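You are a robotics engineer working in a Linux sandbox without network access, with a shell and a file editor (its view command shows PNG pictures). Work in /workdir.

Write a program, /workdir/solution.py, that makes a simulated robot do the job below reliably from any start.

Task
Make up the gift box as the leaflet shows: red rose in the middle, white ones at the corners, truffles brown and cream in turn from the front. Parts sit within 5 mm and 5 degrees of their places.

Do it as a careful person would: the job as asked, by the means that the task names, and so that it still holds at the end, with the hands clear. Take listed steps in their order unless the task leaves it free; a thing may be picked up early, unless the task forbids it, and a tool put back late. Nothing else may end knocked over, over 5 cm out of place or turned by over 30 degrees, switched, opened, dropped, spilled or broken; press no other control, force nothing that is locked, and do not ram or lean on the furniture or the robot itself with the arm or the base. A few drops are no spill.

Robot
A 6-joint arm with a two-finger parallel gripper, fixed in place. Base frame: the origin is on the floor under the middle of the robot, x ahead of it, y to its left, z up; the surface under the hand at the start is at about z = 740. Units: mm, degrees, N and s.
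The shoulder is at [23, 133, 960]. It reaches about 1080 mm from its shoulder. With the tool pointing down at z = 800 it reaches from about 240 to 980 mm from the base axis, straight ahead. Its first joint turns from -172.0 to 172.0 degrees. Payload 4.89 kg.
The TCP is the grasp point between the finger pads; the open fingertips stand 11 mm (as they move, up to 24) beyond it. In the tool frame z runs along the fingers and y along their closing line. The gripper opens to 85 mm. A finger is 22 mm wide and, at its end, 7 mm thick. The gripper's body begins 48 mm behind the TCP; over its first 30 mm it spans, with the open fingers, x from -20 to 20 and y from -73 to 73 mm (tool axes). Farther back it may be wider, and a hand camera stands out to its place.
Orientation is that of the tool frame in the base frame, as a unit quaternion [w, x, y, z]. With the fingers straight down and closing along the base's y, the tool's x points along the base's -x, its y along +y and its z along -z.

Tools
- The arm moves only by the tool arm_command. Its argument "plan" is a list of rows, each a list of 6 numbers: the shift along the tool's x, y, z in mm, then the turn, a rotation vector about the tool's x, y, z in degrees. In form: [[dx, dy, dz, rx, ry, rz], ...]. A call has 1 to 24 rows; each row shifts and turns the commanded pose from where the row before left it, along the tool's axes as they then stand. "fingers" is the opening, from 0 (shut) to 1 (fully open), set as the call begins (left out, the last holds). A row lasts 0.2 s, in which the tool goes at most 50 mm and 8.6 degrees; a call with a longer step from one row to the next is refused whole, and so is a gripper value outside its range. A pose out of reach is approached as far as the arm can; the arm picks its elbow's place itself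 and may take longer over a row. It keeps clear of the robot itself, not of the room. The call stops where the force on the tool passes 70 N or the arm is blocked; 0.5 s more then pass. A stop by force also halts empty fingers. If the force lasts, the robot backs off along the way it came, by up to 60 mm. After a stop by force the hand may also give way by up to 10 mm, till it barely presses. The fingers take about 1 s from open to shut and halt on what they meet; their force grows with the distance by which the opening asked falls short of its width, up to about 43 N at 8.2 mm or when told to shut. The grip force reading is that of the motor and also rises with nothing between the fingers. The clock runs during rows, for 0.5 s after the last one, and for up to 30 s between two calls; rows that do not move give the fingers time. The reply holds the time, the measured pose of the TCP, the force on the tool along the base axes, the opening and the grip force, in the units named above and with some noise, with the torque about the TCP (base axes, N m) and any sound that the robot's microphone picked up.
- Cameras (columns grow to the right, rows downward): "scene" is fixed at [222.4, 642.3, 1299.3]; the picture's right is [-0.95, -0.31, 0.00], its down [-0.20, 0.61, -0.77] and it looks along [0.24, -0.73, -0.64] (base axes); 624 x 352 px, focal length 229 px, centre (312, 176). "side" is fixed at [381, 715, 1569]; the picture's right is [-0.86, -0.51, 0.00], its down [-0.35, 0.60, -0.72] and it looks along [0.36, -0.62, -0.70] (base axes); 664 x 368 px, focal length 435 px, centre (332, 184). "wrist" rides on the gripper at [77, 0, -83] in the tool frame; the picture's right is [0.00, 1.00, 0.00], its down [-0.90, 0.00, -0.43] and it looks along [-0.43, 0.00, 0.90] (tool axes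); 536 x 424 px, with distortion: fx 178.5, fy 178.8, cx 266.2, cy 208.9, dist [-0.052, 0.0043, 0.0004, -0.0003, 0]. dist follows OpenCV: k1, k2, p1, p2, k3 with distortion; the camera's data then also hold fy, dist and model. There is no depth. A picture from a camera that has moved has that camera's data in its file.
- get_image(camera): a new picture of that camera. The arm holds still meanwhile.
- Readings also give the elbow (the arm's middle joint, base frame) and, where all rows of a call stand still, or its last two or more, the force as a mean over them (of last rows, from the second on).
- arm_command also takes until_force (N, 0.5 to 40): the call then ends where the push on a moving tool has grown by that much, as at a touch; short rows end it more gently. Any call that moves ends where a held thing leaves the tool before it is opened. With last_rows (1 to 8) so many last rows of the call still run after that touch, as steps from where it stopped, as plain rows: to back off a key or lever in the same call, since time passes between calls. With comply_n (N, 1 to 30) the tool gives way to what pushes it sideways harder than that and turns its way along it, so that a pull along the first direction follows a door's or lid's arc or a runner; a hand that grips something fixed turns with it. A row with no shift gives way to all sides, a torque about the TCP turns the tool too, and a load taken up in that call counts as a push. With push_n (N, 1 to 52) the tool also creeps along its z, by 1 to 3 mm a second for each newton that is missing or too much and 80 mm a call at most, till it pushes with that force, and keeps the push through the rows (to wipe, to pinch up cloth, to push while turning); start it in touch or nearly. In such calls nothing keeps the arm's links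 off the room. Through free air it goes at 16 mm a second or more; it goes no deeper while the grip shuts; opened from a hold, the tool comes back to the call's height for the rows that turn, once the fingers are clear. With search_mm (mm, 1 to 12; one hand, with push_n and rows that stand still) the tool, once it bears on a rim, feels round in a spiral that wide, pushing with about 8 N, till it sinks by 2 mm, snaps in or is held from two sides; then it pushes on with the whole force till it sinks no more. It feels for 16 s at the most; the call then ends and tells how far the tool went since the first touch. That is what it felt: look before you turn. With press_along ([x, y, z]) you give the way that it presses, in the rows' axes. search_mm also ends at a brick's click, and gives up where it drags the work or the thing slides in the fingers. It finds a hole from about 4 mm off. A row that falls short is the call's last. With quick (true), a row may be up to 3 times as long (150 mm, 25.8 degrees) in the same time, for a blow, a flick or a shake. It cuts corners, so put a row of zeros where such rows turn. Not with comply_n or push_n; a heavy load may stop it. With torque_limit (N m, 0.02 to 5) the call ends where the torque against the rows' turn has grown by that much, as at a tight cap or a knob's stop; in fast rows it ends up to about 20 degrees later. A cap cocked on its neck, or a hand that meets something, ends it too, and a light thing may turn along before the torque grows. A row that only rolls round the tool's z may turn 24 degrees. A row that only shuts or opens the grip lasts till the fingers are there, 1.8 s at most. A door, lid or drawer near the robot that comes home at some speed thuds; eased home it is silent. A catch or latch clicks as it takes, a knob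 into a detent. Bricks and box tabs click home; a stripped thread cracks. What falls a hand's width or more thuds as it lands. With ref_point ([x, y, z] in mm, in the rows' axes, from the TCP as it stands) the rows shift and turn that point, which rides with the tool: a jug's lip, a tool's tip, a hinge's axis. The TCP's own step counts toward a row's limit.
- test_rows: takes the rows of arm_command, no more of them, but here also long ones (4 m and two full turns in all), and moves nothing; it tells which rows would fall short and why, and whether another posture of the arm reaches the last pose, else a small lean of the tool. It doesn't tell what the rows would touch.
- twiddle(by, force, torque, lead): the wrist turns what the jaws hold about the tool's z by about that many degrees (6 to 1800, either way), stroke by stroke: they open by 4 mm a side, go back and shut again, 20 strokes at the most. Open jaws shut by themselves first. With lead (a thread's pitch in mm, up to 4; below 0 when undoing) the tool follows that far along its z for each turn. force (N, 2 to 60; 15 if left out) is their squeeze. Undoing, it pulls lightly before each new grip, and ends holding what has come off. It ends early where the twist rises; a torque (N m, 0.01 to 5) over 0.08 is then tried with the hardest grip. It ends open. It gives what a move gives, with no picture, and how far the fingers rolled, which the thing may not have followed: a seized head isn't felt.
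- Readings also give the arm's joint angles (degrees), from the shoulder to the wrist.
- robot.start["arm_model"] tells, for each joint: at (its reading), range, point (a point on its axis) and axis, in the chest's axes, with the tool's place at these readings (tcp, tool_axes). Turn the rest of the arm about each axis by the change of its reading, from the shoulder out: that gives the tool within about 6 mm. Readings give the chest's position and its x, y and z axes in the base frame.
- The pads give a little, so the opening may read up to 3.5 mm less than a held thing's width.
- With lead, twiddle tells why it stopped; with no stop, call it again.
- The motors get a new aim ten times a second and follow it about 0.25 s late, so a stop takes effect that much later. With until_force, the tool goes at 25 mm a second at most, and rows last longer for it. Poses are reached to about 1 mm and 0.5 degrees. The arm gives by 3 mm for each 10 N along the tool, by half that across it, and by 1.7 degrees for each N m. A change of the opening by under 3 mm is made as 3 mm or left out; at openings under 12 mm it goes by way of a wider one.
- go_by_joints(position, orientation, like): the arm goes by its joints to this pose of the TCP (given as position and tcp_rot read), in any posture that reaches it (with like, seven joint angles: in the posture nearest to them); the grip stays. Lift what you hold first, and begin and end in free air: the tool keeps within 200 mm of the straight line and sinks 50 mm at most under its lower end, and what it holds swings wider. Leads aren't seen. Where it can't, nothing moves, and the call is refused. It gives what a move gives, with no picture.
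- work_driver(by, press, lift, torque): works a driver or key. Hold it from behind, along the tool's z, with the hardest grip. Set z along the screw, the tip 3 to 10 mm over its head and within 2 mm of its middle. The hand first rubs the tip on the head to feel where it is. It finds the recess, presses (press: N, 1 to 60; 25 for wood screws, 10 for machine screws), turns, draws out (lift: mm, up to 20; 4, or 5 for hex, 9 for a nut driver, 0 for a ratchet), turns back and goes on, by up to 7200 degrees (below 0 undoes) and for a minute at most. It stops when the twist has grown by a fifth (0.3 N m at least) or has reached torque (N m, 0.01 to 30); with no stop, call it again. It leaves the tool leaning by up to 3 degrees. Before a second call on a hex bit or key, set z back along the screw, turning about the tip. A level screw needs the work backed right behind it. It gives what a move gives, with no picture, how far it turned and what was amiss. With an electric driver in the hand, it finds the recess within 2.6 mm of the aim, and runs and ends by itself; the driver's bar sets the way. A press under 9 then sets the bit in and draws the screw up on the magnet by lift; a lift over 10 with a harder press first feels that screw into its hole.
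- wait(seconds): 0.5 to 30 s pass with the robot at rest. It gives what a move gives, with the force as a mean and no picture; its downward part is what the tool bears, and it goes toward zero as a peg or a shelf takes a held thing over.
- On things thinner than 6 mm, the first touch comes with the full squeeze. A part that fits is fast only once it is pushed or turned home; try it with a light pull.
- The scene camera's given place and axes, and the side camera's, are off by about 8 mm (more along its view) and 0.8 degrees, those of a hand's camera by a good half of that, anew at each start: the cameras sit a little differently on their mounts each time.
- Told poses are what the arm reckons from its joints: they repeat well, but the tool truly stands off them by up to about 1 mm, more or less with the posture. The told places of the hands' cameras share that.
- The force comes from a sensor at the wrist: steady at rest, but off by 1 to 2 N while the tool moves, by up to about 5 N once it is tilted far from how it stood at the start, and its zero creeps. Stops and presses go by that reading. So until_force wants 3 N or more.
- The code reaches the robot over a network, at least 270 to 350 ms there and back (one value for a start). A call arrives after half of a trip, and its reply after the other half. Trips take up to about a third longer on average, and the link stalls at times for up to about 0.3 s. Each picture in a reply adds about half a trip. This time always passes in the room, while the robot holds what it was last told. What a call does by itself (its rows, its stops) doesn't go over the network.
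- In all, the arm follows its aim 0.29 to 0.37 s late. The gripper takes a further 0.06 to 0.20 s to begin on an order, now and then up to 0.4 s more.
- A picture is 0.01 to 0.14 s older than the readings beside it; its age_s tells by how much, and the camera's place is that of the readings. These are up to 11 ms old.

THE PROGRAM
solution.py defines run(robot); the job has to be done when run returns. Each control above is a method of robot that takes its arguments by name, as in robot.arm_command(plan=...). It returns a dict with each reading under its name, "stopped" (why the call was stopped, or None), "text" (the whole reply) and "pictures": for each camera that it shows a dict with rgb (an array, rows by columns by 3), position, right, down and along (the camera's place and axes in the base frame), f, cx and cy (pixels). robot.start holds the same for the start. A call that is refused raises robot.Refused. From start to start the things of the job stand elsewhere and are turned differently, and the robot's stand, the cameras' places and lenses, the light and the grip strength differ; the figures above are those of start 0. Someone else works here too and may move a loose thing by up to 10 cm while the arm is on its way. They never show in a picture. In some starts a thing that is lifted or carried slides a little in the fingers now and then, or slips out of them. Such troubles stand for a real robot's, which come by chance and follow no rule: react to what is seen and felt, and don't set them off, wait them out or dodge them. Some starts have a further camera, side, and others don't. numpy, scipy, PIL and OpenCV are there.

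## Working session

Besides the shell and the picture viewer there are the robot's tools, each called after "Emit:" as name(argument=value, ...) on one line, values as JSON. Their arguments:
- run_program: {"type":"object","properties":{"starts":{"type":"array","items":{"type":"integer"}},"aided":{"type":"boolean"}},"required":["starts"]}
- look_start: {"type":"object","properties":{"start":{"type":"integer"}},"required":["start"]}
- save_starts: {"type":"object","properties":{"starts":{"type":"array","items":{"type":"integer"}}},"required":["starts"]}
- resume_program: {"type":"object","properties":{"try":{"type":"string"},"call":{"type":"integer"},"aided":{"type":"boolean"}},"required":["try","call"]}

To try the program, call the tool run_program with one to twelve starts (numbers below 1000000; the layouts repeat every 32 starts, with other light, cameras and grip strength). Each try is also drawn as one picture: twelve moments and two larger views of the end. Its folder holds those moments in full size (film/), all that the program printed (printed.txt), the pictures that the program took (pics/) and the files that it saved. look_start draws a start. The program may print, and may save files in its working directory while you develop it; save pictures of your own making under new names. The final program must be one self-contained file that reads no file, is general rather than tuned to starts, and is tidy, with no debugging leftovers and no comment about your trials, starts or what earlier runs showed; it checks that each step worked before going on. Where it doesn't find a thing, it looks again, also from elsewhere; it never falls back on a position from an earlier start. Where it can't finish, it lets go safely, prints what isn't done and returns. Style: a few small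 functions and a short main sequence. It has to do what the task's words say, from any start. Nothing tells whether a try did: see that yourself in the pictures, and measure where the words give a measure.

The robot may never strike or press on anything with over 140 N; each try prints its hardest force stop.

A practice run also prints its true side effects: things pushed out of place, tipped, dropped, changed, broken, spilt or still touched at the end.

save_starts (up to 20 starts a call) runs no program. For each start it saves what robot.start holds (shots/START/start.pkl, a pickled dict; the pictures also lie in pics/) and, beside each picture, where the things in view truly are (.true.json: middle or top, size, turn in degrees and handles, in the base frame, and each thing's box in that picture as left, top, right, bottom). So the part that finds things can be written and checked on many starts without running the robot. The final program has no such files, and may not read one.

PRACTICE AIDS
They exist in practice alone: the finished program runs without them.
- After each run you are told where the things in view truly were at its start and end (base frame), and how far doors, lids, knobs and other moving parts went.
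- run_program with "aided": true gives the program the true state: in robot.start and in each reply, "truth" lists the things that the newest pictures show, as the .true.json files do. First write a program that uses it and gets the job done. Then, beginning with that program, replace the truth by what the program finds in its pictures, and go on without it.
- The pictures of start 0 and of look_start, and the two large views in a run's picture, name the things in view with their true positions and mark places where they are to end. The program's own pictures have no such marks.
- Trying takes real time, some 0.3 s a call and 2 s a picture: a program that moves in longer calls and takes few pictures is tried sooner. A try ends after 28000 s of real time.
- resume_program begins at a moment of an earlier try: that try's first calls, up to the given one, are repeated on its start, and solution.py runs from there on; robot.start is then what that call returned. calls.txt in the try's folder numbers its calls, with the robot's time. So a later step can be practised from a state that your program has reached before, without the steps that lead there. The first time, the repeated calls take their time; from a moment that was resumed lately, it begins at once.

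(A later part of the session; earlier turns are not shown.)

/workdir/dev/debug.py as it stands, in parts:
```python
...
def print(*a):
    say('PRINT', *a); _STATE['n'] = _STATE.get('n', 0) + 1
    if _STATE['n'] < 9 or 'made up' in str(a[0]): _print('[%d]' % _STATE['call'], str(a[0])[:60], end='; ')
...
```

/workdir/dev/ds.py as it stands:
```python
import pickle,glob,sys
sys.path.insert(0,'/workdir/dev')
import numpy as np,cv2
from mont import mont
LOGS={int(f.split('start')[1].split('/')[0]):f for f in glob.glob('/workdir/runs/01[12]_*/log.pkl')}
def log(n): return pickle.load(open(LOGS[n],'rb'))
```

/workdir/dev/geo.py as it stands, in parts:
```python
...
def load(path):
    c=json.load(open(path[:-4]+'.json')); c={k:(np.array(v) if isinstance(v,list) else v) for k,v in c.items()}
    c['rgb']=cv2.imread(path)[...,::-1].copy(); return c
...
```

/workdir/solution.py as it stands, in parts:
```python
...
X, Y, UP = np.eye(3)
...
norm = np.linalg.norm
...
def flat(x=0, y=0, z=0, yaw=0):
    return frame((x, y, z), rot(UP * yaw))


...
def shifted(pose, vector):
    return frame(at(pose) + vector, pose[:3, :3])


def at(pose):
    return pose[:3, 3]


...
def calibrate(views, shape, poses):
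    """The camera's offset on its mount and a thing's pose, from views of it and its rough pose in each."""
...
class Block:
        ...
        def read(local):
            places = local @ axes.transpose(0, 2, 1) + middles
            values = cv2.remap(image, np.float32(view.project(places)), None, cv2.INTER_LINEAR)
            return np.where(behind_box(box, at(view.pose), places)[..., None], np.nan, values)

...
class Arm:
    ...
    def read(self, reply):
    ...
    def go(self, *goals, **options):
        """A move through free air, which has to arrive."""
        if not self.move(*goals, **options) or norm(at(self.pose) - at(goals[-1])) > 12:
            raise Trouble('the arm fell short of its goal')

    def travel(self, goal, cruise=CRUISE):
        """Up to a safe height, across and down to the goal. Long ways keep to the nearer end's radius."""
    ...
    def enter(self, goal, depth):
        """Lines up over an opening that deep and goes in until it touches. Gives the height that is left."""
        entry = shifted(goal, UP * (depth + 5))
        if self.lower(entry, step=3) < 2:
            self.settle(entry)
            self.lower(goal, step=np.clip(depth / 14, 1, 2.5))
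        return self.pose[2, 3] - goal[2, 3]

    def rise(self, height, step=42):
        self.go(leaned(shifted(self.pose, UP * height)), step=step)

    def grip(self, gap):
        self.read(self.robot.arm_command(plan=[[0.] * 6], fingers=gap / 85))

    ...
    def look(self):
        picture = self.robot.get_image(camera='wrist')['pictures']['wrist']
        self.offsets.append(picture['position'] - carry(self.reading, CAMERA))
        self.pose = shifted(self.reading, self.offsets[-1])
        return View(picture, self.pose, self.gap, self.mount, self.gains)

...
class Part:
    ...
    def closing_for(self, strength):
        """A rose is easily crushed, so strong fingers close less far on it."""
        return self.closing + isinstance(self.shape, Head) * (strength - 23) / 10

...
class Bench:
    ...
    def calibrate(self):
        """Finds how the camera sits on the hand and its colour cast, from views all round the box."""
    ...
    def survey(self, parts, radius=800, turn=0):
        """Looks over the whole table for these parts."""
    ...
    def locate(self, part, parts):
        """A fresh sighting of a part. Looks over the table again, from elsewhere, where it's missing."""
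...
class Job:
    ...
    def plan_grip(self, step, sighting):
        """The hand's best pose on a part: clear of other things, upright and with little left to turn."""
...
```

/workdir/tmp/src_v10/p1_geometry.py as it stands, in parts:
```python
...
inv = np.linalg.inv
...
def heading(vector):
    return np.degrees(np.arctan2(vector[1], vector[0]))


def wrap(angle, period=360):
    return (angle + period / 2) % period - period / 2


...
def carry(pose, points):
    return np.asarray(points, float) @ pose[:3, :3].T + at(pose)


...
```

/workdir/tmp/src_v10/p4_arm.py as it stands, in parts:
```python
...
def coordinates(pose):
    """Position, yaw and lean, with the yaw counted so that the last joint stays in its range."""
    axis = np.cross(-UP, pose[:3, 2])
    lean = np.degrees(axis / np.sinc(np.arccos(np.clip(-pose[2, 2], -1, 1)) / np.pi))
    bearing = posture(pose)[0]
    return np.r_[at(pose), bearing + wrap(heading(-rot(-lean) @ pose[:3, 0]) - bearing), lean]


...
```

```bash
cd /workdir && cat > tmp/an6.py <<'E'
import sys; sys.path.insert(0,'dev')
from lib import *
O=pickle.load(open(glob.glob(f'runs/{sys.argv[1]}*')[0]+'/exp.pkl','rb'))
print(O[0]['t'])
R=[]
for i,o in enumerate(O):
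    t=o['t']; rel=carry(inv(o['pose']),np.array(t['centre'],float)); yaw=wrap(coordinates(o['pose'])[3]-t['yaw'],180)
    R.append([i,*rel,yaw,t['tilt'],o['gap'],o['f'],bool(o['stop']),wrap(o['t1']['yaw']-t['yaw']),*o['F']])
R=np.array(R); np.set_printoptions(precision=1,suppress=True,linewidth=160)
print(np.percentile(R,[0,10,50,90,100],axis=0))
for r in R:
    if r[8] or r[7]<7 or r[7]>17: print(r)
print(R[:12])
E
python3 tmp/an6.py 083
```

```text
{'name': 'short rose', 'centre': [735.0, 225.0, 795.0], 'size': [52.0, 37.0, 98.0], 'yaw': 180.0, 'tilt': 2, 'foot_top_z': [745.0, 845.0]}
[[  0.   -8.8  -1.8  32.9 -22.4   2.   27.7   0.    0.   -2.   -1.4  -0.3   0. ]
 [ 19.9  -6.8  -0.5  33.9 -18.6   5.   28.    0.    0.   -1.   -1.    0.    0.4]
 [ 99.5  -3.3   1.4  36.1 -12.    5.   28.3   0.1   0.    0.   -0.5   0.6   0.7]
 [179.1   1.1   3.3  38.8  -5.4   5.   28.3   0.5   0.    1.    0.    1.    1.1]
 [199.    3.    4.5  39.8   1.8   6.   30.8  10.5   1.    2.    0.5   1.4   3.1]]
[ 1.  -3.2 -1.  36.1 -9.4  2.  29.7  4.5  0.   0.  -0.2 -0.3  1.1]
[ 4.  -5.5 -1.1 38.4 -4.7  4.  29.7  1.2  1.   0.  -0.2 -0.1  0.1]
[ 5.   2.   2.9 35.7 -9.3  4.  28.   0.   0.   0.  -0.9 -0.1  0.4]
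[  6.   -4.1   1.4  33.5 -14.8   4.   28.    0.    0.    0.    0.    0.    0.9]
[ 7.  -5.  -0.  35.5 -5.4  4.  28.3  0.3  0.   0.   0.3  0.1  0.2]
[ 8.   0.9  0.  36.6 -3.7  4.  28.3  0.7  0.   0.  -0.4  0.3  0.6]
[ 9.  -2.8 -0.5 33.7 -4.7  4.  28.3  0.   0.   0.   0.3  0.1  0.4]
[10.  -3.7  1.7 35.6 -4.7  4.  28.3  0.3  0.   0.   0.2  0.2  0.1]
[11.  -1.9  0.2 38.6 -8.8  5.  28.3  0.   0.   0.  -0.2 -0.3  0.2]
[12.   1.7  0.1 34.9 -2.8  5.  28.3  0.2  0.   1.  -0.4  0.1  0.9]
[13.  -6.8  2.6 37.6 -2.3  5.  28.3  0.1  0.   0.  -0.3  0.5  0.3]
[14.  -2.1 -1.  37.9 -0.9  5.  28.8  0.5  0.   0.   0.   0.1  0.5]
[15.  -3.3  2.6 39.3 -9.1  5.  28.   0.1  0.   1.  -0.2  0.5  0.7]
[ 16.   -0.5  -0.2  38.4 -16.3   5.   28.    0.3   0.    0.   -0.5   0.1   0.7]
[ 17.   -2.4   3.7  36.  -15.7   5.   28.    0.6   0.   -1.   -0.2   0.2   0.6]
[18.  -1.9 -1.7 36.8 -6.7  5.  28.   0.1  0.   0.  -0.1  0.1  0.6]
[19.  -3.8  0.9 34.  -7.2  5.  28.   0.1  0.   0.  -0.1  0.   0.7]
[ 20.   -5.2   2.4  36.6 -12.6   5.   28.    0.1   0.    0.   -0.5   0.2   0.9]
[ 21.   -2.9   1.1  34.9 -15.1   5.   28.    0.    0.    0.   -0.6   0.    0.6]
[ 22.   -0.1   0.7  34.1 -15.1   5.   28.    0.1   0.    0.   -0.7   0.3   1. ]
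[ 23.    1.2   0.   33.3 -15.6   5.   28.3   0.3   0.    0.   -0.4  -0.2   0.8]
[ 24.    0.8   0.8  34.5 -13.    5.   28.    0.    0.    0.   -0.4  -0.1   1. ]
[ 25.   -2.1   3.9  34.6 -15.    5.   28.    0.1   0.    0.    0.4  -0.1   1.1]
[ 26.   -0.6   0.   37.3 -15.    5.   28.    0.    0.    0.   -0.4   0.2   0.6]
[27.   1.2  1.  36.1 -0.3  5.  28.   4.5  0.   0.  -0.7  0.5  1.1]
[28.  -6.1  2.7 35.5 -7.8  5.  28.   0.1  0.   1.   0.2  0.3  0.8]
[29.  -7.8  1.5 34.3 -2.5  5.  28.3  1.1  0.   0.   0.3  0.4  0.6]
[ 30.   -1.3   0.8  33.3 -10.    5.   28.3   0.    0.    1.   -0.9   0.3   0.6]
[31.  -0.8  2.6 34.3 -5.8  5.  28.3  0.   0.   1.  -0.6  0.7  0.7]
[ 32.    0.9   1.4  36.4 -11.8   5.   28.3   0.1   0.    0.   -0.8   0.7   0.9]
[33.  -5.8 -0.  37.8 -9.7  5.  28.3  0.1  0.   0.  -0.2  0.3  0.4]
[34.  -7.5  0.4 33.7 -8.7  5.  28.3  0.   0.   0.  -0.3  0.7  1.1]
[35.  -3.1  0.9 34.6 -5.2  5.  28.3  0.   0.   0.  -0.6  0.3  0.4]
[ 36.   -2.5   0.2  39.7 -16.    5.   28.3   0.    0.    0.   -0.7   0.8   0.1]
[37.  -1.4  0.9 39.7 -9.   5.  28.3  0.1  0.   0.  -0.4  0.6  0. ]
[ 38.    0.6   1.8  37.5 -14.1   5.   28.3   0.    0.    0.   -0.4   0.7   0.5]
[39.  -8.   1.5 34.8 -4.2  5.  28.3  0.   0.   0.  -0.2  0.5  0.6]
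[ 40.   -1.4   2.6  36.6 -18.3   5.   28.3   0.    0.   -1.   -0.9   0.4   0.5]
[ 41.   -5.5   1.5  37.5 -15.8   5.   28.3   0.    0.    0.    0.    0.4   0.9]
[ 42.   -6.2   2.1  37.6 -17.8   5.   28.3   0.    0.    0.   -0.6   0.3   0.9]
[ 43.   -1.    3.1  34.1 -15.3   5.   28.3   0.    0.    0.   -1.2   0.4   1.1]
[ 44.   -3.9  -0.8  34.  -13.8   5.   28.3   0.1   0.    0.   -0.5   0.1   0.7]
[ 45.   -6.1   3.5  39.1 -12.7   5.   28.3   0.1   0.    0.   -0.1   0.7   1. ]
[ 46.   -5.4   2.8  37.1 -16.3   5.   28.3   0.    0.    0.    0.    1.    1. ]
[ 47.   -3.    0.6  38.9 -10.7   5.   28.3   0.    0.    0.   -0.9   0.    0.7]
[ 48.   -3.9   3.1  33.5 -11.    5.   28.3   0.    0.    1.   -0.5   0.8   1.2]
[ 49.    2.   -0.2  33.8 -12.6   5.   28.3   0.1   0.    0.   -0.7   0.    1. ]
[50.  -1.6  2.4 35.9 -6.3  5.  28.3  0.   0.   1.  -0.1  0.7  1.2]
[51.  -3.7 -0.6 32.9 -5.3  5.  28.3  0.   0.  -1.   0.   0.2  1.1]
[52.  -3.5  0.7 39.3 -9.4  5.  28.3  0.2  0.   0.  -0.4  0.7  0.4]
[53.   2.8  1.3 38.6 -9.4  5.  28.3  0.1  0.   0.  -0.9  0.7  1. ]
[ 54.   -6.1   3.3  34.2 -15.1   5.   28.3   0.1   0.    1.    0.3   0.5   0.7]
[55.  -7.5  1.7 38.6 -5.2  5.  28.3  0.3  0.   0.   0.3  0.3  0.5]
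[56.  -6.2  0.6 36.9 -6.2  5.  28.3  0.   0.  -1.  -0.5  0.6  0.5]
[ 57.   -4.6   2.3  35.  -10.4   5.   28.3   0.1   0.    1.   -0.5   1.    0.8]
[ 58.   -2.5   0.6  39.1 -13.5   5.   28.3   0.1   0.    0.   -0.8   0.1   0.6]
[ 59.   -0.1   0.7  37.3 -19.4   5.   28.8   0.7   0.    0.   -0.8   0.3   0.7]
[ 60.    1.3   0.5  34.5 -11.7   5.   28.3   0.    0.    0.   -1.    0.6   1. ]
[ 61.   -5.8   3.2  35.5 -18.6   5.   28.3   0.    0.    0.    0.1   0.6   0.7]
[62.   0.4  0.5 37.4 -9.3  5.  28.3  0.   0.   0.  -0.6  0.5  0.7]
[ 63.   -7.5   1.1  36.4 -10.7   5.   28.3   0.    0.    0.    0.5   0.9   1.1]
[ 64.   -5.8   4.4  35.7 -16.3   5.   28.3   0.    0.    0.   -0.5   0.6   1.2]
[65.  -6.   0.7 34.8 -7.8  5.  28.3  0.   0.   1.  -0.4  0.8  0.6]
[66.  -2.9  1.6 35.7 -6.7  5.  28.3  0.   0.   0.  -1.1  0.2  0.8]
[ 67.   -1.7   3.6  35.5 -18.7   5.   28.3   0.    0.   -1.   -0.7   0.8   0.7]
[ 68.    0.8  -0.4  35.2 -19.6   5.   28.8   0.1   0.   -1.   -0.6   0.5   0.9]
[ 69.   -7.1   3.1  33.9 -18.6   5.   28.    0.3   0.    0.    0.3   0.8   1.2]
[ 70.   -2.5  -1.5  33.5 -10.7   5.   27.7   0.1   0.    0.   -0.7   0.    0.8]
[ 71.   -6.7   2.7  38.  -15.1   5.   27.7   0.2   0.    0.   -0.2   0.8   1. ]
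[72.  -3.2  2.2 36.7 -4.2  5.  28.   0.3  0.   1.  -0.8  0.9  1.3]
[ 73.   -3.1   1.6  37.2 -13.2   5.   28.    0.    0.    0.   -1.    0.7   0.7]
[ 74.    1.2  -1.8  35.6 -17.3   5.   28.    1.    0.   -1.   -0.6   0.    0.8]
[ 75.   -6.4   2.8  39.8 -14.2   5.   28.    0.1   0.    0.    0.    0.7   0.2]
[ 76.   -3.9   0.9  36.1 -16.1   5.   28.    0.1   0.    0.   -0.5   0.7   0.7]
[77.  -8.8  1.2 38.5 -9.4  5.  28.   0.1  0.   0.  -0.4  0.3  0.7]
[78.  -6.   1.2 36.  -5.   5.  28.3  0.3  0.   0.  -0.8  0.8  0.7]
[ 79.   -5.5   3.4  38.5 -16.6   5.   28.    0.    0.   -1.   -0.4   0.2   0.7]
[80.  -3.5  0.1 34.7 -3.2  5.  28.3  0.7  0.   1.  -1.   0.7  1.1]
[ 81.   -5.4   1.8  38.2 -13.8   5.   28.    0.1   0.    0.   -0.5   0.8   0.6]
[82.  -2.9  2.3 33.7 -6.4  5.  28.   0.2  0.   1.  -0.8  0.9  0.9]
[ 83.   -2.8   2.7  38.3 -17.8   5.   28.3   0.6   0.   -1.    0.1   0.8   0.2]
[ 84.   -5.9   0.3  38.5 -12.    5.   28.3   0.1   0.    1.   -0.4   0.9   0.6]
[ 85.    0.8   0.5  35.7 -14.    5.   28.3   0.    0.    0.   -0.6   1.2   1. ]
[ 86.   -3.5   4.1  38.1 -12.9   5.   28.3   0.    0.    0.   -0.7   0.9   0.6]
[87.  -1.6 -1.6 33.7 -6.3  5.  28.3  0.2  0.   0.  -1.   0.4  1.5]
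[88.  -3.9  1.  38.8 -8.9  5.  28.3  0.   0.   0.  -0.3  0.5  0.5]
[89.  -4.5  1.6 37.8 -7.8  5.  28.3  0.   0.   0.  -0.4  0.8  0.7]
[90.  -6.   0.5 36.9 -7.8  5.  28.3  0.1  0.   0.  -0.7  0.6  0.8]
[91.   1.1  2.5 35.9 -6.8  5.  28.3  0.1  0.   1.  -0.6  0.6  0.6]
[ 92.   -7.4   1.9  36.9 -11.4   5.   28.3   0.1   0.    0.    0.    0.3   0.4]
[ 93.   -0.6  -0.8  35.4 -16.5   5.   28.3   0.    0.    0.   -0.7   0.3   1. ]
[ 94.    1.7   3.7  36.5 -11.8   5.   28.3   0.1   0.    0.   -0.5   0.5   0.7]
[95.   1.6  1.7 34.6 -7.6  5.  28.3  0.   0.   1.  -0.6  0.7  0.6]
[ 96.   -6.4  -0.6  36.9 -13.4   5.   28.3   0.1   0.   -1.   -0.4   0.3   0.5]
[ 97.   -5.8   1.8  34.8 -17.    5.   28.    0.    0.    0.   -0.3   0.5   0.7]
[98.  -4.3 -0.3 34.  -8.   5.  28.   0.1  0.   1.  -0.6  0.3  1. ]
[ 99.   -5.8   3.2  37.2 -12.1   5.   28.    0.    0.    0.   -0.8   0.5   0.4]
[100.   -0.4   0.1  39.6  -6.1   5.   28.3   0.1   0.    0.   -0.8   0.1   0.5]
[101.   -0.6   0.5  37.8 -19.4   5.   28.8   0.2   0.    0.   -0.9  -0.2   0.9]
[102.    0.2   2.3  33.9 -17.5   5.   28.3   0.    0.    0.   -0.6   0.8   0.9]
[103.   -8.    1.9  34.  -19.    5.   28.3   0.    0.    0.    0.    0.5   0.6]
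[104.   -7.    0.   35.3 -11.8   5.   28.3   0.2   0.    0.   -0.6  -0.2   0.6]
[105.   -2.8   2.8  35.4  -8.7   5.   28.3   0.1   0.    0.   -0.7   0.5   1. ]
[106.   -4.7   1.3  35.2 -18.    5.   28.3   0.    0.    0.   -0.2   0.4   1.4]
[107.    1.2   1.5  37.2 -16.    5.   28.3   0.1   0.    0.   -1.2   0.3   0.8]
[108.   -6.2   1.   35.1 -14.1   5.   28.3   0.    0.    0.   -0.4   0.3   1.1]
[109.   -2.1   3.5  38.1 -17.1   5.   28.3   0.    0.    1.   -0.8   0.    0.6]
[110.   -4.7   1.7  33.7 -18.1   5.   28.3   0.1   0.    0.   -0.6   0.5   0.8]
[111.   -2.9  -1.1  36.8 -14.4   5.   28.3   0.1   0.   -1.   -0.6   0.5   1. ]
[112.    0.5   3.7  35.2 -19.4   5.   28.8   0.9   0.    1.   -0.4   0.7   0.9]
[113.   -5.2   1.1  36.2 -16.1   5.   27.7   0.1   0.    0.   -0.2   0.1   0.6]
[114.   -6.7   2.6  38.1 -20.8   6.   28.    0.1   0.   -1.    0.    0.5   0.3]
[115.   -7.3   2.4  38.8 -16.3   5.   28.    0.1   0.   -1.   -0.2   0.6   0.7]
[116.   -4.8  -0.3  38.7  -6.8   5.   28.    0.5   0.    0.   -0.7   0.4   0.6]
[117.   -4.5  -0.6  37.6  -7.3   5.   28.    0.    0.   -1.   -1.2  -0.2   1. ]
[118.   -2.8   3.9  39.3 -17.2   5.   28.3   0.    0.    1.   -0.8   1.    0.8]
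[119.   -5.8   0.3  38.4 -10.5   5.   28.    0.    0.    0.   -0.4   0.    0.4]
[120.   -2.5   1.3  35.9 -11.6   5.   28.    0.    0.    0.   -0.7   0.6   0.7]
[121.   -3.8   0.4  36.9 -12.    5.   28.    0.    0.    0.   -0.5   0.2   0.5]
[122.   -4.7   1.9  36.9 -11.    5.   28.3   0.    0.    0.   -0.4   0.3   0.6]
[123.   -3.3   1.1  36.  -12.    5.   28.    0.1   0.    0.   -0.8   0.4   0.6]
[124.   -3.1   0.1  36.9 -19.4   5.   28.3   1.2   0.    0.   -0.1  -0.1   0.4]
[125.    1.1   0.4  33.9 -10.4   5.   28.3   0.    0.    1.   -0.6   0.    0.9]
[126.    3.    2.1  38.8 -22.4   5.   28.3   1.6   1.   -2.   -0.6   0.3   0.5]
[127.   -6.7  -0.2  36.  -13.2   5.   28.3   0.2   0.   -1.    0.    0.2   0.4]
[128.   -5.7   2.1  37.6 -18.7   5.   28.3   0.    0.    0.   -0.4   0.3   0.5]
[129.   -3.6   0.4  37.   -6.9   5.   28.3   0.1   0.    0.   -0.5   0.3   0.4]
[130.   -0.7   1.2  39.1  -4.4   5.   28.3   0.1   0.    0.   -0.8   0.6   0.6]
[131.   -2.7   0.1  35.8  -9.1   5.   28.3   0.    0.    0.   -0.6   0.3   1.2]
[132.   -5.2   2.9  33.1 -16.2   5.   28.3   0.    0.    1.   -0.1   0.2   1. ]
[133.   -7.    1.7  38.7  -8.3   5.   28.3   0.1   0.    0.   -0.1   0.6   0.4]
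[134.   -2.7   1.9  38.6 -17.4   5.   28.3   0.    0.   -1.   -0.8   0.8   0.4]
[135.   -7.3   2.7  36.8 -13.5   5.   28.3   0.1   0.    0.    0.    0.6   0.7]
[136.   -5.    1.8  37.8 -15.4   5.   28.3   0.1   0.    0.   -0.9   0.7   0.2]
[137.   -3.4  -1.1  37.  -10.2   5.   28.    0.1   0.    0.   -0.2  -0.2   0.4]
[138.   -1.3   3.7  35.4  -8.1   5.   28.    0.    0.    0.   -0.5   0.7   0.7]
[139.   -6.1   0.9  35.6 -13.2   5.   28.    0.    0.    0.   -0.3   0.3   0.3]
[140.   -5.2  -0.4  38.4  -6.3   5.   28.    0.    0.    0.   -0.6   0.1   0. ]
[141.    0.    4.5  36.6  -6.8   5.   28.    0.1   0.    1.   -0.5   1.1   0.9]
[142.   -5.2   1.8  37.  -12.3   5.   28.    0.    0.    0.   -0.2   0.9   0.7]
[143.   -0.2   2.4  38.1  -9.9   5.   28.    0.    0.    0.   -0.6   0.7   0.6]
[144.   -6.6   1.4  38.  -14.3   5.   28.    0.    0.    0.   -0.4   0.7   0.5]
[145.   -5.8   1.2  38.9 -14.3   5.   28.    0.1   0.    0.    0.1   0.5   0.7]
[146.   -5.5  -0.   36.1  -7.    5.   28.    0.1   0.    0.   -0.4   1.    0.4]
[147.    1.7   2.9  33.8 -12.7   5.   28.    0.2   0.    0.   -1.2   1.1   0.9]
[148.   -6.5   1.1  34.8 -12.7   5.   28.    0.    0.    0.    0.2   0.6   0.6]
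[149.   -5.5   2.6  34.8  -9.1   5.   28.    0.2   0.    1.    0.1   1.4   0.8]
[150.    2.4  -0.7  35.8 -16.5   5.   28.    0.    0.   -1.   -0.6   1.2   0.5]
[151.   -3.8   2.2  38.4 -15.5   5.   28.    0.    0.    0.    0.    0.8   0.9]
[152.    0.8   2.   37.6 -11.4   5.   28.    0.    0.    0.   -0.8   1.1   0.8]
[153.    0.2   2.7  35.3 -10.8   5.   28.    0.1   0.    1.   -0.9   1.2   1.4]
[154.   -4.4   2.4  38.8 -18.    5.   28.    0.    0.    0.   -0.3   0.9   0.7]
[155.   -4.5   2.2  38.8 -16.5   5.   28.    0.    0.    0.   -0.2   0.6   0.7]
[156.   -6.5   2.4  35.8 -11.8   6.   28.    0.1   0.    0.   -0.6   0.8   1. ]
[157.   -8.    1.4  37.9 -20.7   6.   28.    0.    0.    0.   -0.5   0.9   0.7]
[158.    1.5   2.7  38.1 -17.8   6.   28.3   0.2   0.   -1.   -0.8   0.9   0.9]
[159.   -3.2   0.9  38.  -17.2   5.   28.    0.1   0.    0.   -0.7   0.7   0.9]
[160.    1.1   2.2  35.1 -12.2   5.   28.    0.    0.    0.   -1.2   1.1   1. ]
[161.   -6.8   0.6  34.9  -8.    5.   28.    0.    0.    0.   -0.6   0.6   0.9]
[162.   -1.3   3.   36.6 -12.2   5.   28.    0.1   0.    0.   -1.2   0.7   0.6]
[163.   -5.4   3.6  34.6 -19.4   5.   28.    0.1   0.    0.   -0.3   0.8   0.7]
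[164.    1.4   2.   37.4 -11.5   5.   28.    0.1   0.    0.   -0.8   0.3   0.4]
[165.   -7.3   2.   35.3 -12.4   5.   28.    0.1   0.    0.    0.    0.6   0.9]
[166.   -0.    1.2  36.6  -8.9   5.   28.    0.    0.    0.   -1.    0.6   0.7]
[167.   -0.3   1.6  34.5 -12.    5.   28.    0.1   0.    0.   -1.1   0.9   0.9]
[168.   -7.9   2.6  38.3  -5.7   5.   28.    0.1   0.    2.   -0.5   0.4   0.8]
[169.   -5.8   2.   36.7 -19.4   5.   28.    0.    0.    0.   -0.4   1.1   0.9]
[170.   -0.4   1.7  35.  -14.8   5.   28.    0.1   0.    0.   -1.2   0.7   0.6]
[171.    1.2   2.3  35.3 -20.6   6.   28.3   0.8   0.   -2.   -0.6   0.8   0.8]
[172.   -7.   -0.   38.4  -8.6   5.   28.    0.1   0.    0.   -0.4   1.1   0.6]
[173.   -2.    0.2  36.1  -9.2   5.   28.    0.    0.    0.   -1.    0.5   0.9]
[174.   -5.2   2.1  34.  -12.    5.   28.    0.    0.    0.   -0.6   0.9   0.6]
[175.   -7.8   3.7  35.2 -11.5   5.   28.    0.    0.    1.   -0.3   1.2   0.8]
[176.   -2.6   1.2  33.9  -9.    5.   28.    0.1   0.    0.   -0.9   0.3   0.8]
[177.   -3.7   1.4  34.4 -13.5   5.   28.    0.1   0.    0.   -0.8   0.8   0.8]
[178.   -5.9   1.1  33.3 -17.2   5.   28.    0.    0.    0.   -0.5   0.6   0.5]
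[179.   -6.5  -0.8  35.2  -8.5   5.   28.    0.    0.    0.   -0.3   0.5   0.6]
[180.    0.8   2.2  37.6 -12.2   5.   28.    0.    0.    0.   -1.1   0.8   0.6]
[181.    0.8   0.4  35.2  -8.1   5.   28.    0.    0.    0.   -1.    1.    1.1]
[182.   -2.7   3.   34.9 -13.5   5.   28.    0.    0.    0.   -0.7   0.7   0.8]
[183.   -6.1   0.6  33.3 -12.6   5.   28.    0.    0.    0.   -0.8   0.7   0.4]
[184.   -7.6   3.9  39.  -18.3   5.   28.    0.1   0.    0.   -0.7   1.    0.2]
[185.   -0.8  -0.8  34.8  -9.5   5.   28.    0.1   0.    0.   -0.9   0.8   1.1]
[186.    2.    1.4  35.2  -8.    5.   28.    0.2   0.    0.   -1.4   0.6   0.9]
[187.   -5.5   3.7  37.8 -18.4   5.   28.    0.1   0.    1.   -0.5   0.8   0.3]
[188.   -6.2  -0.9  39.  -18.9   5.   28.    0.1   0.   -1.   -1.1   0.3   0.4]
[189.   -1.5   3.9  35.3 -19.5   5.   28.3   0.3   0.    1.   -1.    1.1   0.6]
[190.   -1.5   2.   33.6 -21.7   6.   28.3   0.4   0.   -1.   -1.1   0.9   1. ]
[191.   -0.4  -0.8  39.4 -20.7   6.   28.3   0.5   0.   -1.   -1.    0.8   0.3]
[192.   -5.3   2.7  37.5 -14.5   5.   28.3   0.    0.    1.   -0.7   1.    1. ]
[193.   -1.6  -0.7  36.8  -9.3   5.   28.3   0.1   0.   -1.   -1.2   1.    0.8]
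[194.   -3.6   2.8  39.3  -7.5   5.   28.3   0.1   0.    1.   -0.9   0.7   0.7]
[195.   -2.2   2.2  33.4  -9.8   5.   28.3   0.    0.    0.   -1.    0.6   1.1]
[196.   -0.9   1.   34.  -11.6   5.   28.3   0.    0.    0.   -1.    0.7   0.9]
[197.   -1.7   1.3  34.1 -12.    5.   28.3   0.1   0.    0.   -0.9   0.7   0.8]
[198.   -0.6   0.5  35.  -12.    5.   28.3   0.    0.    0.   -0.7   1.4   0.5]
[199.    0.7   2.3  36.7 -22.    5.   28.8   1.    0.    0.   -1.1   0.7   0.2]
[[  0.   -1.2   0.8  39.7   1.8   2.   30.8  10.5   0.    0.   -0.5   0.5   3.1]
 [  1.   -3.2  -1.   36.1  -9.4   2.   29.7   4.5   0.    0.   -0.2  -0.3   1.1]
 [  2.   -2.1   1.9  34.3   1.8   3.   30.8   7.9   0.    0.    0.    0.1   1.5]
 [  3.   -7.1   3.4  34.5  -0.8   2.   30.5   7.6   0.    0.   -0.1   1.    1. ]
 [  4.   -5.5  -1.1  38.4  -4.7   4.   29.7   1.2   1.    0.   -0.2  -0.1   0.1]
 [  5.    2.    2.9  35.7  -9.3   4.   28.    0.    0.    0.   -0.9  -0.1   0.4]
 [  6.   -4.1   1.4  33.5 -14.8   4.   28.    0.    0.    0.    0.    0.    0.9]
 [  7.   -5.   -0.   35.5  -5.4   4.   28.3   0.3   0.    0.    0.3   0.1   0.2]
 [  8.    0.9   0.   36.6  -3.7   4.   28.3   0.7   0.    0.   -0.4   0.3   0.6]
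 [  9.   -2.8  -0.5  33.7  -4.7   4.   28.3   0.    0.    0.    0.3   0.1   0.4]
 [ 10.   -3.7   1.7  35.6  -4.7   4.   28.3   0.3   0.    0.    0.2   0.2   0.1]
 [ 11.   -1.9   0.2  38.6  -8.8   5.   28.3   0.    0.    0.   -0.2  -0.3   0.2]]
```

```bash
cd /workdir && cat > tmp/x7.py <<'E'

import pickle
def run(robot):
    class R:
        start = robot.start
        def arm_command(s, **k):
            s.last = robot.arm_command(**k); return s.last
        def get_image(s, **k):
            s.last = robot.get_image(**k); return s.last
    rb = R(); job = Job(rb); arm, bench = job.arm, job.bench; out = []
    job.todo = job.todo[-9:]
    bench.calibrate(); bench.survey(job.parts); arm.grip(0); arm.grip(0)
    rng = np.random.default_rng(int(abs(robot.start['position'][0]) * 10))
    def rose(p):
        return min([t for t in rb.last['truth'] if 'rose' in t['name']], key=lambda t: norm(np.array(t['centre'])[:2] - p[:2]))
    tp = lambda t: flat(*t['centre'][:2], 745, t['yaw'])
    for k, step in enumerate(list(job.todo)):
        part = step.part
        try:
            sg = bench.locate(part, job.parts); goal, pose = job.plan_grip(step, sg)
            bench.loose.remove(sg)
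            if goal is None: continue
            arm.grip(52); arm.travel(shifted(goal, UP * 45)); arm.look(); t0 = rose(at(goal)); arm.enter(goal, 28)
            rel = inv(tp(t0)) @ goal
            for i in range(_N):
                d = rng.uniform(-1, 1, 4) * _R
                arm.go(tp(rose(at(goal))) @ rel @ flat(*d))
                t, pose = rose(at(goal)), arm.pose; c = part.closing_for(arm.strength)
                r = arm.read(rb.arm_command(plan=[[0.] * 6], fingers=c / 85))
                out.append(dict(k=k, name=part.name, i=i, d=d, rel=rel, pose=pose, t=t, c=c, S=arm.strength, gap=arm.gap, f=arm.squeeze, stop=r['stopped'], F=r['wrist_force'], t1=rose(at(goal))))
                bad = arm.squeeze < 3 or r['stopped']
                arm.grip(52)
                if bad: break
            arm.rise(60)
        except Trouble as e:
            print(e); arm.rise(60)
        pickle.dump(out, open('exp.pkl', 'wb'))
    print(sum(bool(o['stop']) for o in out), len(out), arm.strength)
E
cat src/p[0-9]_*.py tmp/x7.py > solution.py; echo "_N=30; _R=np.array([5,2.5,6,12])" >> solution.py
```

```text
(no output)
```

Emit:
run_program(starts=[346,331,334,327,325,332], aided=true)

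```text
start 346: the program ran to its end; ended at 1048 s after 575 calls; force stops 0; side effects: gift rose0 broken; gift rose1 broken; gift rose3 broken; gift rose4 broken; gift rose5 broken; gift rose6 broken; picture: runs/084_start346/film.png
truly, at the start (base frame, mm): wooden gift box middle [799.0, -86.0, 770.0], turned -103.0 degrees; plywood divider middle [604.0, -109.0, 771.0], turned -8.0 degrees; plastic liner middle [645.0, -346.0, 758.0], turned -95.0 degrees; foam bar middle [836.0, -292.0, 762.0], turned 4.0 degrees; foam bar middle [948.0, -383.0, 762.0], turned 11.0 degrees; foam bar middle [883.0, -543.0, 762.0], turned 179.0 degrees; short rose middle [824.0, 287.0, 795.0], turned -100.0 degrees; short rose middle [899.0, 275.0, 795.0], turned -60.0 degrees; short rose middle [723.0, 152.0, 795.0], turned -20.0 degrees; short rose middle [796.0, 140.0, 795.0], turned 20.0 degrees; short rose middle [873.0, 123.0, 795.0], turned 60.0 degrees; short rose middle [747.0, 301.0, 795.0], turned 100.0 degrees; short rose middle [883.0, 200.0, 795.0], turned 140.0 degrees; short rose middle [735.0, 225.0, 795.0], turned 180.0 degrees; short rose middle [810.0, 212.0, 795.0], turned -140.0 degrees; truffle insert middle [662.0, -583.0, 765.0], turned 170.0 degrees
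truly, at the end (base frame, mm): wooden gift box middle [799.0, -86.0, 770.0], turned -103.0 degrees; plywood divider middle [604.0, -109.0, 771.0], turned -8.0 degrees; plastic liner middle [645.0, -346.0, 758.0], turned -95.0 degrees; foam bar middle [836.0, -292.0, 762.0], turned 4.0 degrees; foam bar middle [948.0, -383.0, 762.0], turned 11.0 degrees; foam bar middle [883.0, -543.0, 762.0], turned 179.0 degrees; short rose middle [827.0, 288.0, 795.0], turned -89.0 degrees; short rose middle [896.0, 277.0, 795.0], turned -60.0 degrees; short rose middle [722.0, 158.0, 795.0], turned -24.0 degrees; short rose middle [792.0, 142.0, 795.0], turned 24.0 degrees; short rose middle [869.0, 122.0, 794.0], turned 37.0 degrees; short rose middle [747.0, 301.0, 795.0], turned 103.0 degrees; short rose middle [881.0, 198.0, 795.0], turned 136.0 degrees; short rose middle [738.0, 227.0, 795.0], turned -175.0 degrees; short rose middle [812.0, 212.0, 795.0], turned -135.0 degrees; truffle insert middle [662.0, -583.0, 765.0], turned 170.0 degrees
4 151 29.3

start 331: the program ran to its end; ended at 1441 s after 779 calls; force stops 0; side effects: gift rose0 broken; gift rose1 broken; gift rose2 broken; gift rose3 broken; gift rose4 broken; gift rose5 broken; picture: runs/084_start331/film.png
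truly, at the start (base frame, mm): wooden gift box middle [761.0, -66.0, 770.0], turned -90.0 degrees; plywood divider middle [623.0, -160.0, 771.0], turned 0.0 degrees; plastic liner middle [653.0, -369.0, 758.0], turned 9.0 degrees; foam bar middle [845.0, -271.0, 762.0], turned -1.0 degrees; foam bar middle [848.0, -367.0, 762.0], turned -2.0 degrees; foam bar middle [894.0, -516.0, 762.0], turned 66.0 degrees; short rose middle [753.0, 348.0, 795.0], turned -73.0 degrees; short rose middle [825.0, 372.0, 795.0], turned -33.0 degrees; short rose middle [724.0, 183.0, 795.0], turned 7.0 degrees; short rose middle [795.0, 205.0, 795.0], turned 47.0 degrees; short rose middle [871.0, 225.0, 795.0], turned 87.0 degrees; short rose middle [678.0, 325.0, 795.0], turned 127.0 degrees; short rose middle [845.0, 298.0, 795.0], turned 167.0 degrees; short rose middle [702.0, 253.0, 795.0], turned -153.0 degrees; short rose middle [774.0, 275.0, 795.0], turned -113.0 degrees; truffle insert middle [636.0, -560.0, 765.0], turned 106.0 degrees
truly, at the end (base frame, mm): wooden gift box middle [761.0, -66.0, 770.0], turned -90.0 degrees; plywood divider middle [623.0, -160.0, 771.0], turned 0.0 degrees; plastic liner middle [653.0, -369.0, 758.0], turned 9.0 degrees; foam bar middle [845.0, -271.0, 762.0], turned -1.0 degrees; foam bar middle [848.0, -367.0, 762.0], turned -2.0 degrees; foam bar middle [894.0, -516.0, 762.0], turned 66.0 degrees; short rose middle [755.0, 347.0, 795.0], turned -64.0 degrees; short rose middle [822.0, 365.0, 795.0], turned -26.0 degrees; short rose middle [720.0, 182.0, 795.0], turned -6.0 degrees; short rose middle [788.0, 201.0, 795.0], turned 54.0 degrees; short rose middle [869.0, 217.0, 794.0], turned 82.0 degrees; short rose middle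 [678.0, 323.0, 795.0], turned 135.0 degrees; short rose middle [846.0, 289.0, 795.0], turned 173.0 degrees; short rose middle [702.0, 254.0, 795.0], turned -144.0 degrees; short rose middle [775.0, 271.0, 795.0], turned -109.0 degrees; truffle insert middle [636.0, -560.0, 765.0], turned 106.0 degrees
3 221 25.2

start 334: the program ran to its end; ended at 1571 s after 843 calls; force stops 0; side effects: gift rose0 broken; gift rose1 broken; gift rose3 broken; gift rose4 broken; gift rose5 broken; gift rose6 broken; picture: runs/084_start334/film.png
truly, at the start (base frame, mm): wooden gift box middle [784.0, -59.0, 770.0], turned -96.0 degrees; plywood divider middle [625.0, -57.0, 771.0], turned 15.0 degrees; plastic liner middle [637.0, -304.0, 758.0], turned -90.0 degrees; foam bar middle [852.0, -276.0, 762.0], turned -6.0 degrees; foam bar middle [856.0, -373.0, 762.0], turned 168.0 degrees; foam bar middle [895.0, -514.0, 762.0], turned 42.0 degrees; short rose middle [759.0, 329.0, 795.0], turned -63.0 degrees; short rose middle [826.0, 365.0, 795.0], turned -23.0 degrees; short rose middle [760.0, 161.0, 795.0], turned 17.0 degrees; short rose middle [826.0, 195.0, 795.0], turned 57.0 degrees; short rose middle [897.0, 228.0, 795.0], turned 97.0 degrees; short rose middle [689.0, 293.0, 795.0], turned 137.0 degrees; short rose middle [859.0, 295.0, 795.0], turned 177.0 degrees; short rose middle [725.0, 226.0, 795.0], turned -143.0 degrees; short rose middle [793.0, 261.0, 795.0], turned -103.0 degrees; truffle insert middle [638.0, -522.0, 765.0], turned -178.0 degrees
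truly, at the end (base frame, mm): wooden gift box middle [784.0, -59.0, 770.0], turned -96.0 degrees; plywood divider middle [625.0, -57.0, 771.0], turned 15.0 degrees; plastic liner middle [637.0, -304.0, 758.0], turned -90.0 degrees; foam bar middle [852.0, -276.0, 762.0], turned -6.0 degrees; foam bar middle [856.0, -373.0, 762.0], turned 168.0 degrees; foam bar middle [895.0, -514.0, 762.0], turned 42.0 degrees; short rose middle [763.0, 322.0, 795.0], turned -66.0 degrees; short rose middle [826.0, 355.0, 795.0], turned -16.0 degrees; short rose middle [755.0, 153.0, 795.0], turned 13.0 degrees; short rose middle [823.0, 180.0, 795.0], turned 63.0 degrees; short rose middle [898.0, 215.0, 794.0], turned 94.0 degrees; short rose middle [694.0, 285.0, 795.0], turned 154.0 degrees; short rose middle [862.0, 281.0, 795.0], turned -176.0 degrees; short rose middle [728.0, 218.0, 795.0], turned -133.0 degrees; short rose middle [795.0, 251.0, 795.0], turned -102.0 degrees; truffle insert middle [638.0, -522.0, 765.0], turned -178.0 degrees
2 240 23.2

start 327: the program ran to its end; ended at 1723 s after 937 calls; force stops 0; side effects: gift rose0 broken; gift rose1 broken; gift rose3 broken; gift rose5 broken; picture: runs/084_start327/film.png
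truly, at the start (base frame, mm): wooden gift box middle [774.0, 66.0, 770.0], turned -102.0 degrees; plywood divider middle [592.0, 114.0, 771.0], turned -9.0 degrees; plastic liner middle [649.0, -248.0, 758.0], turned -81.0 degrees; foam bar middle [890.0, -169.0, 762.0], turned 4.0 degrees; foam bar middle [944.0, -324.0, 762.0], turned 124.0 degrees; foam bar middle [827.0, -412.0, 762.0], turned 92.0 degrees; short rose middle [784.0, 432.0, 795.0], turned -78.0 degrees; short rose middle [858.0, 449.0, 795.0], turned -38.0 degrees; short rose middle [740.0, 270.0, 795.0], turned 2.0 degrees; short rose middle [812.0, 285.0, 795.0], turned 42.0 degrees; short rose middle [890.0, 298.0, 795.0], turned 82.0 degrees; short rose middle [707.0, 417.0, 795.0], turned 122.0 degrees; short rose middle [871.0, 373.0, 795.0], turned 162.0 degrees; short rose middle [724.0, 342.0, 795.0], turned -158.0 degrees; short rose middle [798.0, 357.0, 795.0], turned -118.0 degrees; truffle insert middle [635.0, -431.0, 765.0], turned 113.0 degrees
truly, at the end (base frame, mm): wooden gift box middle [774.0, 66.0, 770.0], turned -102.0 degrees; plywood divider middle [592.0, 114.0, 771.0], turned -9.0 degrees; plastic liner middle [649.0, -248.0, 758.0], turned -81.0 degrees; foam bar middle [890.0, -169.0, 762.0], turned 4.0 degrees; foam bar middle [944.0, -324.0, 762.0], turned 124.0 degrees; foam bar middle [827.0, -412.0, 762.0], turned 92.0 degrees; short rose middle [784.0, 435.0, 795.0], turned -75.0 degrees; short rose middle [854.0, 446.0, 795.0], turned -10.0 degrees; short rose middle [736.0, 273.0, 795.0], turned -1.0 degrees; short rose middle [807.0, 284.0, 795.0], turned 54.0 degrees; short rose middle [888.0, 298.0, 795.0], turned 92.0 degrees; short rose middle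 [706.0, 416.0, 795.0], turned 141.0 degrees; short rose middle [869.0, 373.0, 795.0], turned 160.0 degrees; short rose middle [724.0, 343.0, 795.0], turned -145.0 degrees; short rose middle [798.0, 358.0, 795.0], turned -112.0 degrees; truffle insert middle [635.0, -431.0, 765.0], turned 113.0 degrees
0 270 24.5

start 325: the program ran to its end; ended at 1585 s after 924 calls; force stops 0; side effects: gift rose5 broken; picture: runs/084_start325/film.png
truly, at the start (base frame, mm): wooden gift box middle [778.0, -74.0, 770.0], turned -98.0 degrees; plywood divider middle [591.0, -156.0, 771.0], turned 0.0 degrees; plastic liner middle [633.0, -374.0, 758.0], turned -87.0 degrees; foam bar middle [869.0, -294.0, 762.0], turned -13.0 degrees; foam bar middle [874.0, -419.0, 762.0], turned 1.0 degrees; foam bar middle [769.0, -618.0, 762.0], turned -91.0 degrees; short rose middle [787.0, 285.0, 795.0], turned -79.0 degrees; short rose middle [861.0, 301.0, 795.0], turned -39.0 degrees; short rose middle [742.0, 123.0, 795.0], turned 1.0 degrees; short rose middle [814.0, 137.0, 795.0], turned 41.0 degrees; short rose middle [892.0, 150.0, 795.0], turned 81.0 degrees; short rose middle [710.0, 269.0, 795.0], turned 121.0 degrees; short rose middle [874.0, 225.0, 795.0], turned 161.0 degrees; short rose middle [726.0, 195.0, 795.0], turned -159.0 degrees; short rose middle [801.0, 209.0, 795.0], turned -119.0 degrees; truffle insert middle [628.0, -538.0, 765.0], turned 82.0 degrees
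truly, at the end (base frame, mm): wooden gift box middle [778.0, -74.0, 770.0], turned -98.0 degrees; plywood divider middle [591.0, -156.0, 771.0], turned 0.0 degrees; plastic liner middle [633.0, -374.0, 758.0], turned -87.0 degrees; foam bar middle [869.0, -294.0, 762.0], turned -13.0 degrees; foam bar middle [874.0, -419.0, 762.0], turned 1.0 degrees; foam bar middle [769.0, -618.0, 762.0], turned -91.0 degrees; short rose middle [775.0, 281.0, 795.0], turned -65.0 degrees; short rose middle [843.0, 301.0, 795.0], turned -38.0 degrees; short rose middle [733.0, 118.0, 795.0], turned 1.0 degrees; short rose middle [805.0, 134.0, 795.0], turned 71.0 degrees; short rose middle [885.0, 149.0, 795.0], turned 81.0 degrees; short rose middle [697.0, 260.0, 795.0], turned 146.0 degrees; short rose middle [862.0, 223.0, 795.0], turned 161.0 degrees; short rose middle [719.0, 191.0, 795.0], turned -149.0 degrees; short rose middle [792.0, 205.0, 795.0], turned -109.0 degrees; truffle insert middle [628.0, -538.0, 765.0], turned 82.0 degrees
0 270 19.5

start 332: the program ran to its end; ended at 1664 s after 926 calls; force stops 0; side effects: gift rose0 broken; gift rose1 broken; gift rose2 broken; gift rose3 broken; gift rose5 broken; gift rose7 broken; picture: runs/084_start332/film.png
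truly, at the start (base frame, mm): wooden gift box middle [720.0, -11.0, 770.0], turned -93.0 degrees; plywood divider middle [542.0, 91.0, 771.0], turned -2.0 degrees; plastic liner middle [578.0, -288.0, 758.0], turned -93.0 degrees; foam bar middle [809.0, -218.0, 762.0], turned -3.0 degrees; foam bar middle [794.0, -303.0, 762.0], turned -8.0 degrees; foam bar middle [780.0, -467.0, 762.0], turned -97.0 degrees; short rose middle [734.0, 352.0, 795.0], turned -92.0 degrees; short rose middle [810.0, 351.0, 795.0], turned -52.0 degrees; short rose middle [653.0, 205.0, 795.0], turned -12.0 degrees; short rose middle [727.0, 203.0, 795.0], turned 28.0 degrees; short rose middle [805.0, 197.0, 795.0], turned 68.0 degrees; short rose middle [656.0, 356.0, 795.0], turned 108.0 degrees; short rose middle [805.0, 274.0, 795.0], turned 148.0 degrees; short rose middle [654.0, 279.0, 795.0], turned -172.0 degrees; short rose middle [730.0, 276.0, 795.0], turned -132.0 degrees; truffle insert middle [623.0, -474.0, 765.0], turned 55.0 degrees
truly, at the end (base frame, mm): wooden gift box middle [720.0, -11.0, 770.0], turned -93.0 degrees; plywood divider middle [542.0, 91.0, 771.0], turned -2.0 degrees; plastic liner middle [578.0, -288.0, 758.0], turned -93.0 degrees; foam bar middle [809.0, -218.0, 762.0], turned -3.0 degrees; foam bar middle [794.0, -303.0, 762.0], turned -8.0 degrees; foam bar middle [780.0, -467.0, 762.0], turned -97.0 degrees; short rose middle [731.0, 349.0, 795.0], turned -82.0 degrees; short rose middle [803.0, 349.0, 795.0], turned -46.0 degrees; short rose middle [644.0, 205.0, 795.0], turned -17.0 degrees; short rose middle [717.0, 200.0, 795.0], turned 53.0 degrees; short rose middle [798.0, 191.0, 795.0], turned 64.0 degrees; short rose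 middle [648.0, 352.0, 795.0], turned 110.0 degrees; short rose middle [797.0, 267.0, 795.0], turned 155.0 degrees; short rose middle [651.0, 276.0, 795.0], turned -156.0 degrees; short rose middle [725.0, 271.0, 795.0], turned -126.0 degrees; truffle insert middle [623.0, -474.0, 765.0], turned 55.0 degrees
1 270 29.1
```

```bash
cd /workdir && cat > tmp/an7.py <<'E'
import sys; sys.path.insert(0,'dev')
from lib import *
A=[]
for d in sorted(glob.glob(f'runs/{sys.argv[1]}*')):
    O=pickle.load(open(d+'/exp.pkl','rb'))
    for o in O: o['run']=d[-3:]
    A+=O
for o in A:
    t=o['t']; h=inv(flat(*t['centre'][:2],745,t['yaw']))@o['pose']; o['h']=np.r_[at(h),heading(-h[:3,0])]
if __name__=='__main__':
  for run in sys.argv[2:]:
    for k in range(9):
        S=[o for o in A if o['run']==run and o['k']==k]
        if S: print(run,S[0]['name'][:3],S[0]['t']['size'],'c%.1f'%S[0]['c'],np.r_[at(S[0]['rel']),heading(-S[0]['rel'][:3,0])].round(0),' '.join('%.0f/%.0f%s'%((o['gap']-30)*10,o['f'],'!'*bool(o['stop'])) for o in S[:22]))
E
python3 tmp/an7.py 084 346 327
```

```text
346 red [47.0, 37.0, 97.0] c28.8 [ -0.   1.  87. 171.] 25/18 19/12 19/12 19/11 19/11 19/15 25/15 16/15 19/12 19/15 19/12 19/12 19/14 16/11 19/10 16/11 16/9 16/11 16/9 16/8 16/11 19/12
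346 whi [50.0, 38.0, 98.0] c29.2 [ -0.   3.  87. -11.] 25/13 19/12 25/15 19/7 19/8 28/15 19/13 25/10 33/18 25/11 16/11 19/10 25/13 16/7 25/12 19/11 28/12 16/12 19/10 19/10 19/11 33/15
346 whi [50.0, 38.0, 98.0] c29.2 [  2.   1.  87. 176.] 16/10 16/8 19/9 16/7 19/10 25/10 16/10 16/6 19/9 25/12 19/8 25/12 19/8 19/8 19/9 16/7 16/7 16/8 16/9 16/9 11/6!
346 whi [50.0, 38.0, 98.0] c29.2 [ 2.  1. 87. -3.] 28/14 25/11 25/12 25/14 19/8 19/9 28/16 25/11 19/8 19/8 19/10 33/18 25/15 16/8 16/8 19/9 28/15 19/11 25/10 25/15 19/8 19/12
346 whi [50.0, 38.0, 98.0] c29.2 [  4.   5.  87. 177.] 19/12 19/9 19/9 16/7 19/10 19/9 16/6 53/1!
346 pin [52.0, 37.0, 98.0] c27.7 [  2.   2.  87. 174.] 8/10 8/12 0/10 5/11 11/16 8/7 11/12 11/13 0/5 -9/3 -9/4 -12/3
346 pin [52.0, 37.0, 98.0] c27.7 [  1.   5.  87. 174.] 5/9 -23/0!
346 pin [52.0, 37.0, 98.0] c27.7 [-2.  4. 87. -5.] 11/15 8/11 11/15 19/18 5/8 16/18 81/1
346 pin [52.0, 37.0, 98.0] c27.7 [-2. -3. 87.  0.] 11/17 5/10 0/7 16/14 -9/6 -3/6 -3/4 8/12 -9/4 0/6 19/1!
327 red [47.0, 37.0, 97.0] c28.3 [  0.  -0.  87. 176.] 35/16 35/17 32/16 32/17 29/16 29/16 29/16 32/16 29/16 32/17 32/17 29/16 32/14 32/16 32/16 29/15 32/16 29/15 29/13 29/14 32/17 32/17
327 whi [50.0, 38.0, 98.0] c28.8 [-0.  3. 87. -9.] 35/16 32/16 29/13 32/13 29/13 29/13 32/14 41/16 29/14 29/14 32/16 32/13 25/13 32/14 32/13 32/14 32/14 25/13 29/15 29/13 32/16 41/16
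327 whi [50.0, 38.0, 98.0] c28.8 [  1.   2.  87. 176.] 35/15 29/15 29/13 41/16 29/14 29/14 32/14 29/13 35/16 32/14 25/12 25/13 29/13 25/11 25/10 35/16 29/12 29/14 32/13 29/11 29/11 29/12
327 whi [50.0, 38.0, 98.0] c28.8 [-0.  2. 87. -5.] 29/12 25/12 29/14 29/13 25/11 32/13 32/14 25/10 25/11 19/10 29/12 19/10 25/13 25/10 19/9 29/13 19/10 25/10 19/9 19/10 25/10 19/10
327 whi [50.0, 38.0, 98.0] c28.8 [-2.  5. 87. -7.] 25/13 29/13 25/13 32/13 29/13 29/11 35/17 29/15 32/14 29/12 25/13 25/12 29/11 29/13 29/13 25/11 29/13 25/12 29/13 25/13 25/11 25/12
327 pin [52.0, 37.0, 98.0] c27.2 [  1.   1.  87. 174.] 29/16 7/10 7/13 13/12 13/11 7/11 19/17 7/11 7/10 19/16 13/13 7/10 4/9 4/8 7/10 4/9 7/10 4/10 13/13 7/11 25/15 4/7
327 pin [52.0, 37.0, 98.0] c27.2 [  0.   4.  87. 173.] 19/16 1/8 19/17 1/9 16/14 1/8 16/14 1/8 4/8 1/9 1/9 19/14 4/7 4/10 13/11 4/9 1/8 7/10 13/10 4/8 4/10 1/7
327 pin [52.0, 37.0, 98.0] c27.2 [-2.  5. 87. -6.] 19/15 7/10 19/15 4/10 1/8 7/11 16/14 1/8 4/8 13/11 4/8 13/12 25/17 -6/8 1/8 1/7 4/8 1/9 1/6 4/9 19/16 13/13
327 pin [52.0, 37.0, 98.0] c27.2 [-4. -4. 87. 10.] 19/16 4/9 4/9 7/10 1/10 13/11 1/7 7/10 19/16 19/14 16/15 7/10 19/16 13/10 16/11 25/16 1/7 1/6 -6/4 16/15 13/10 16/14
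```

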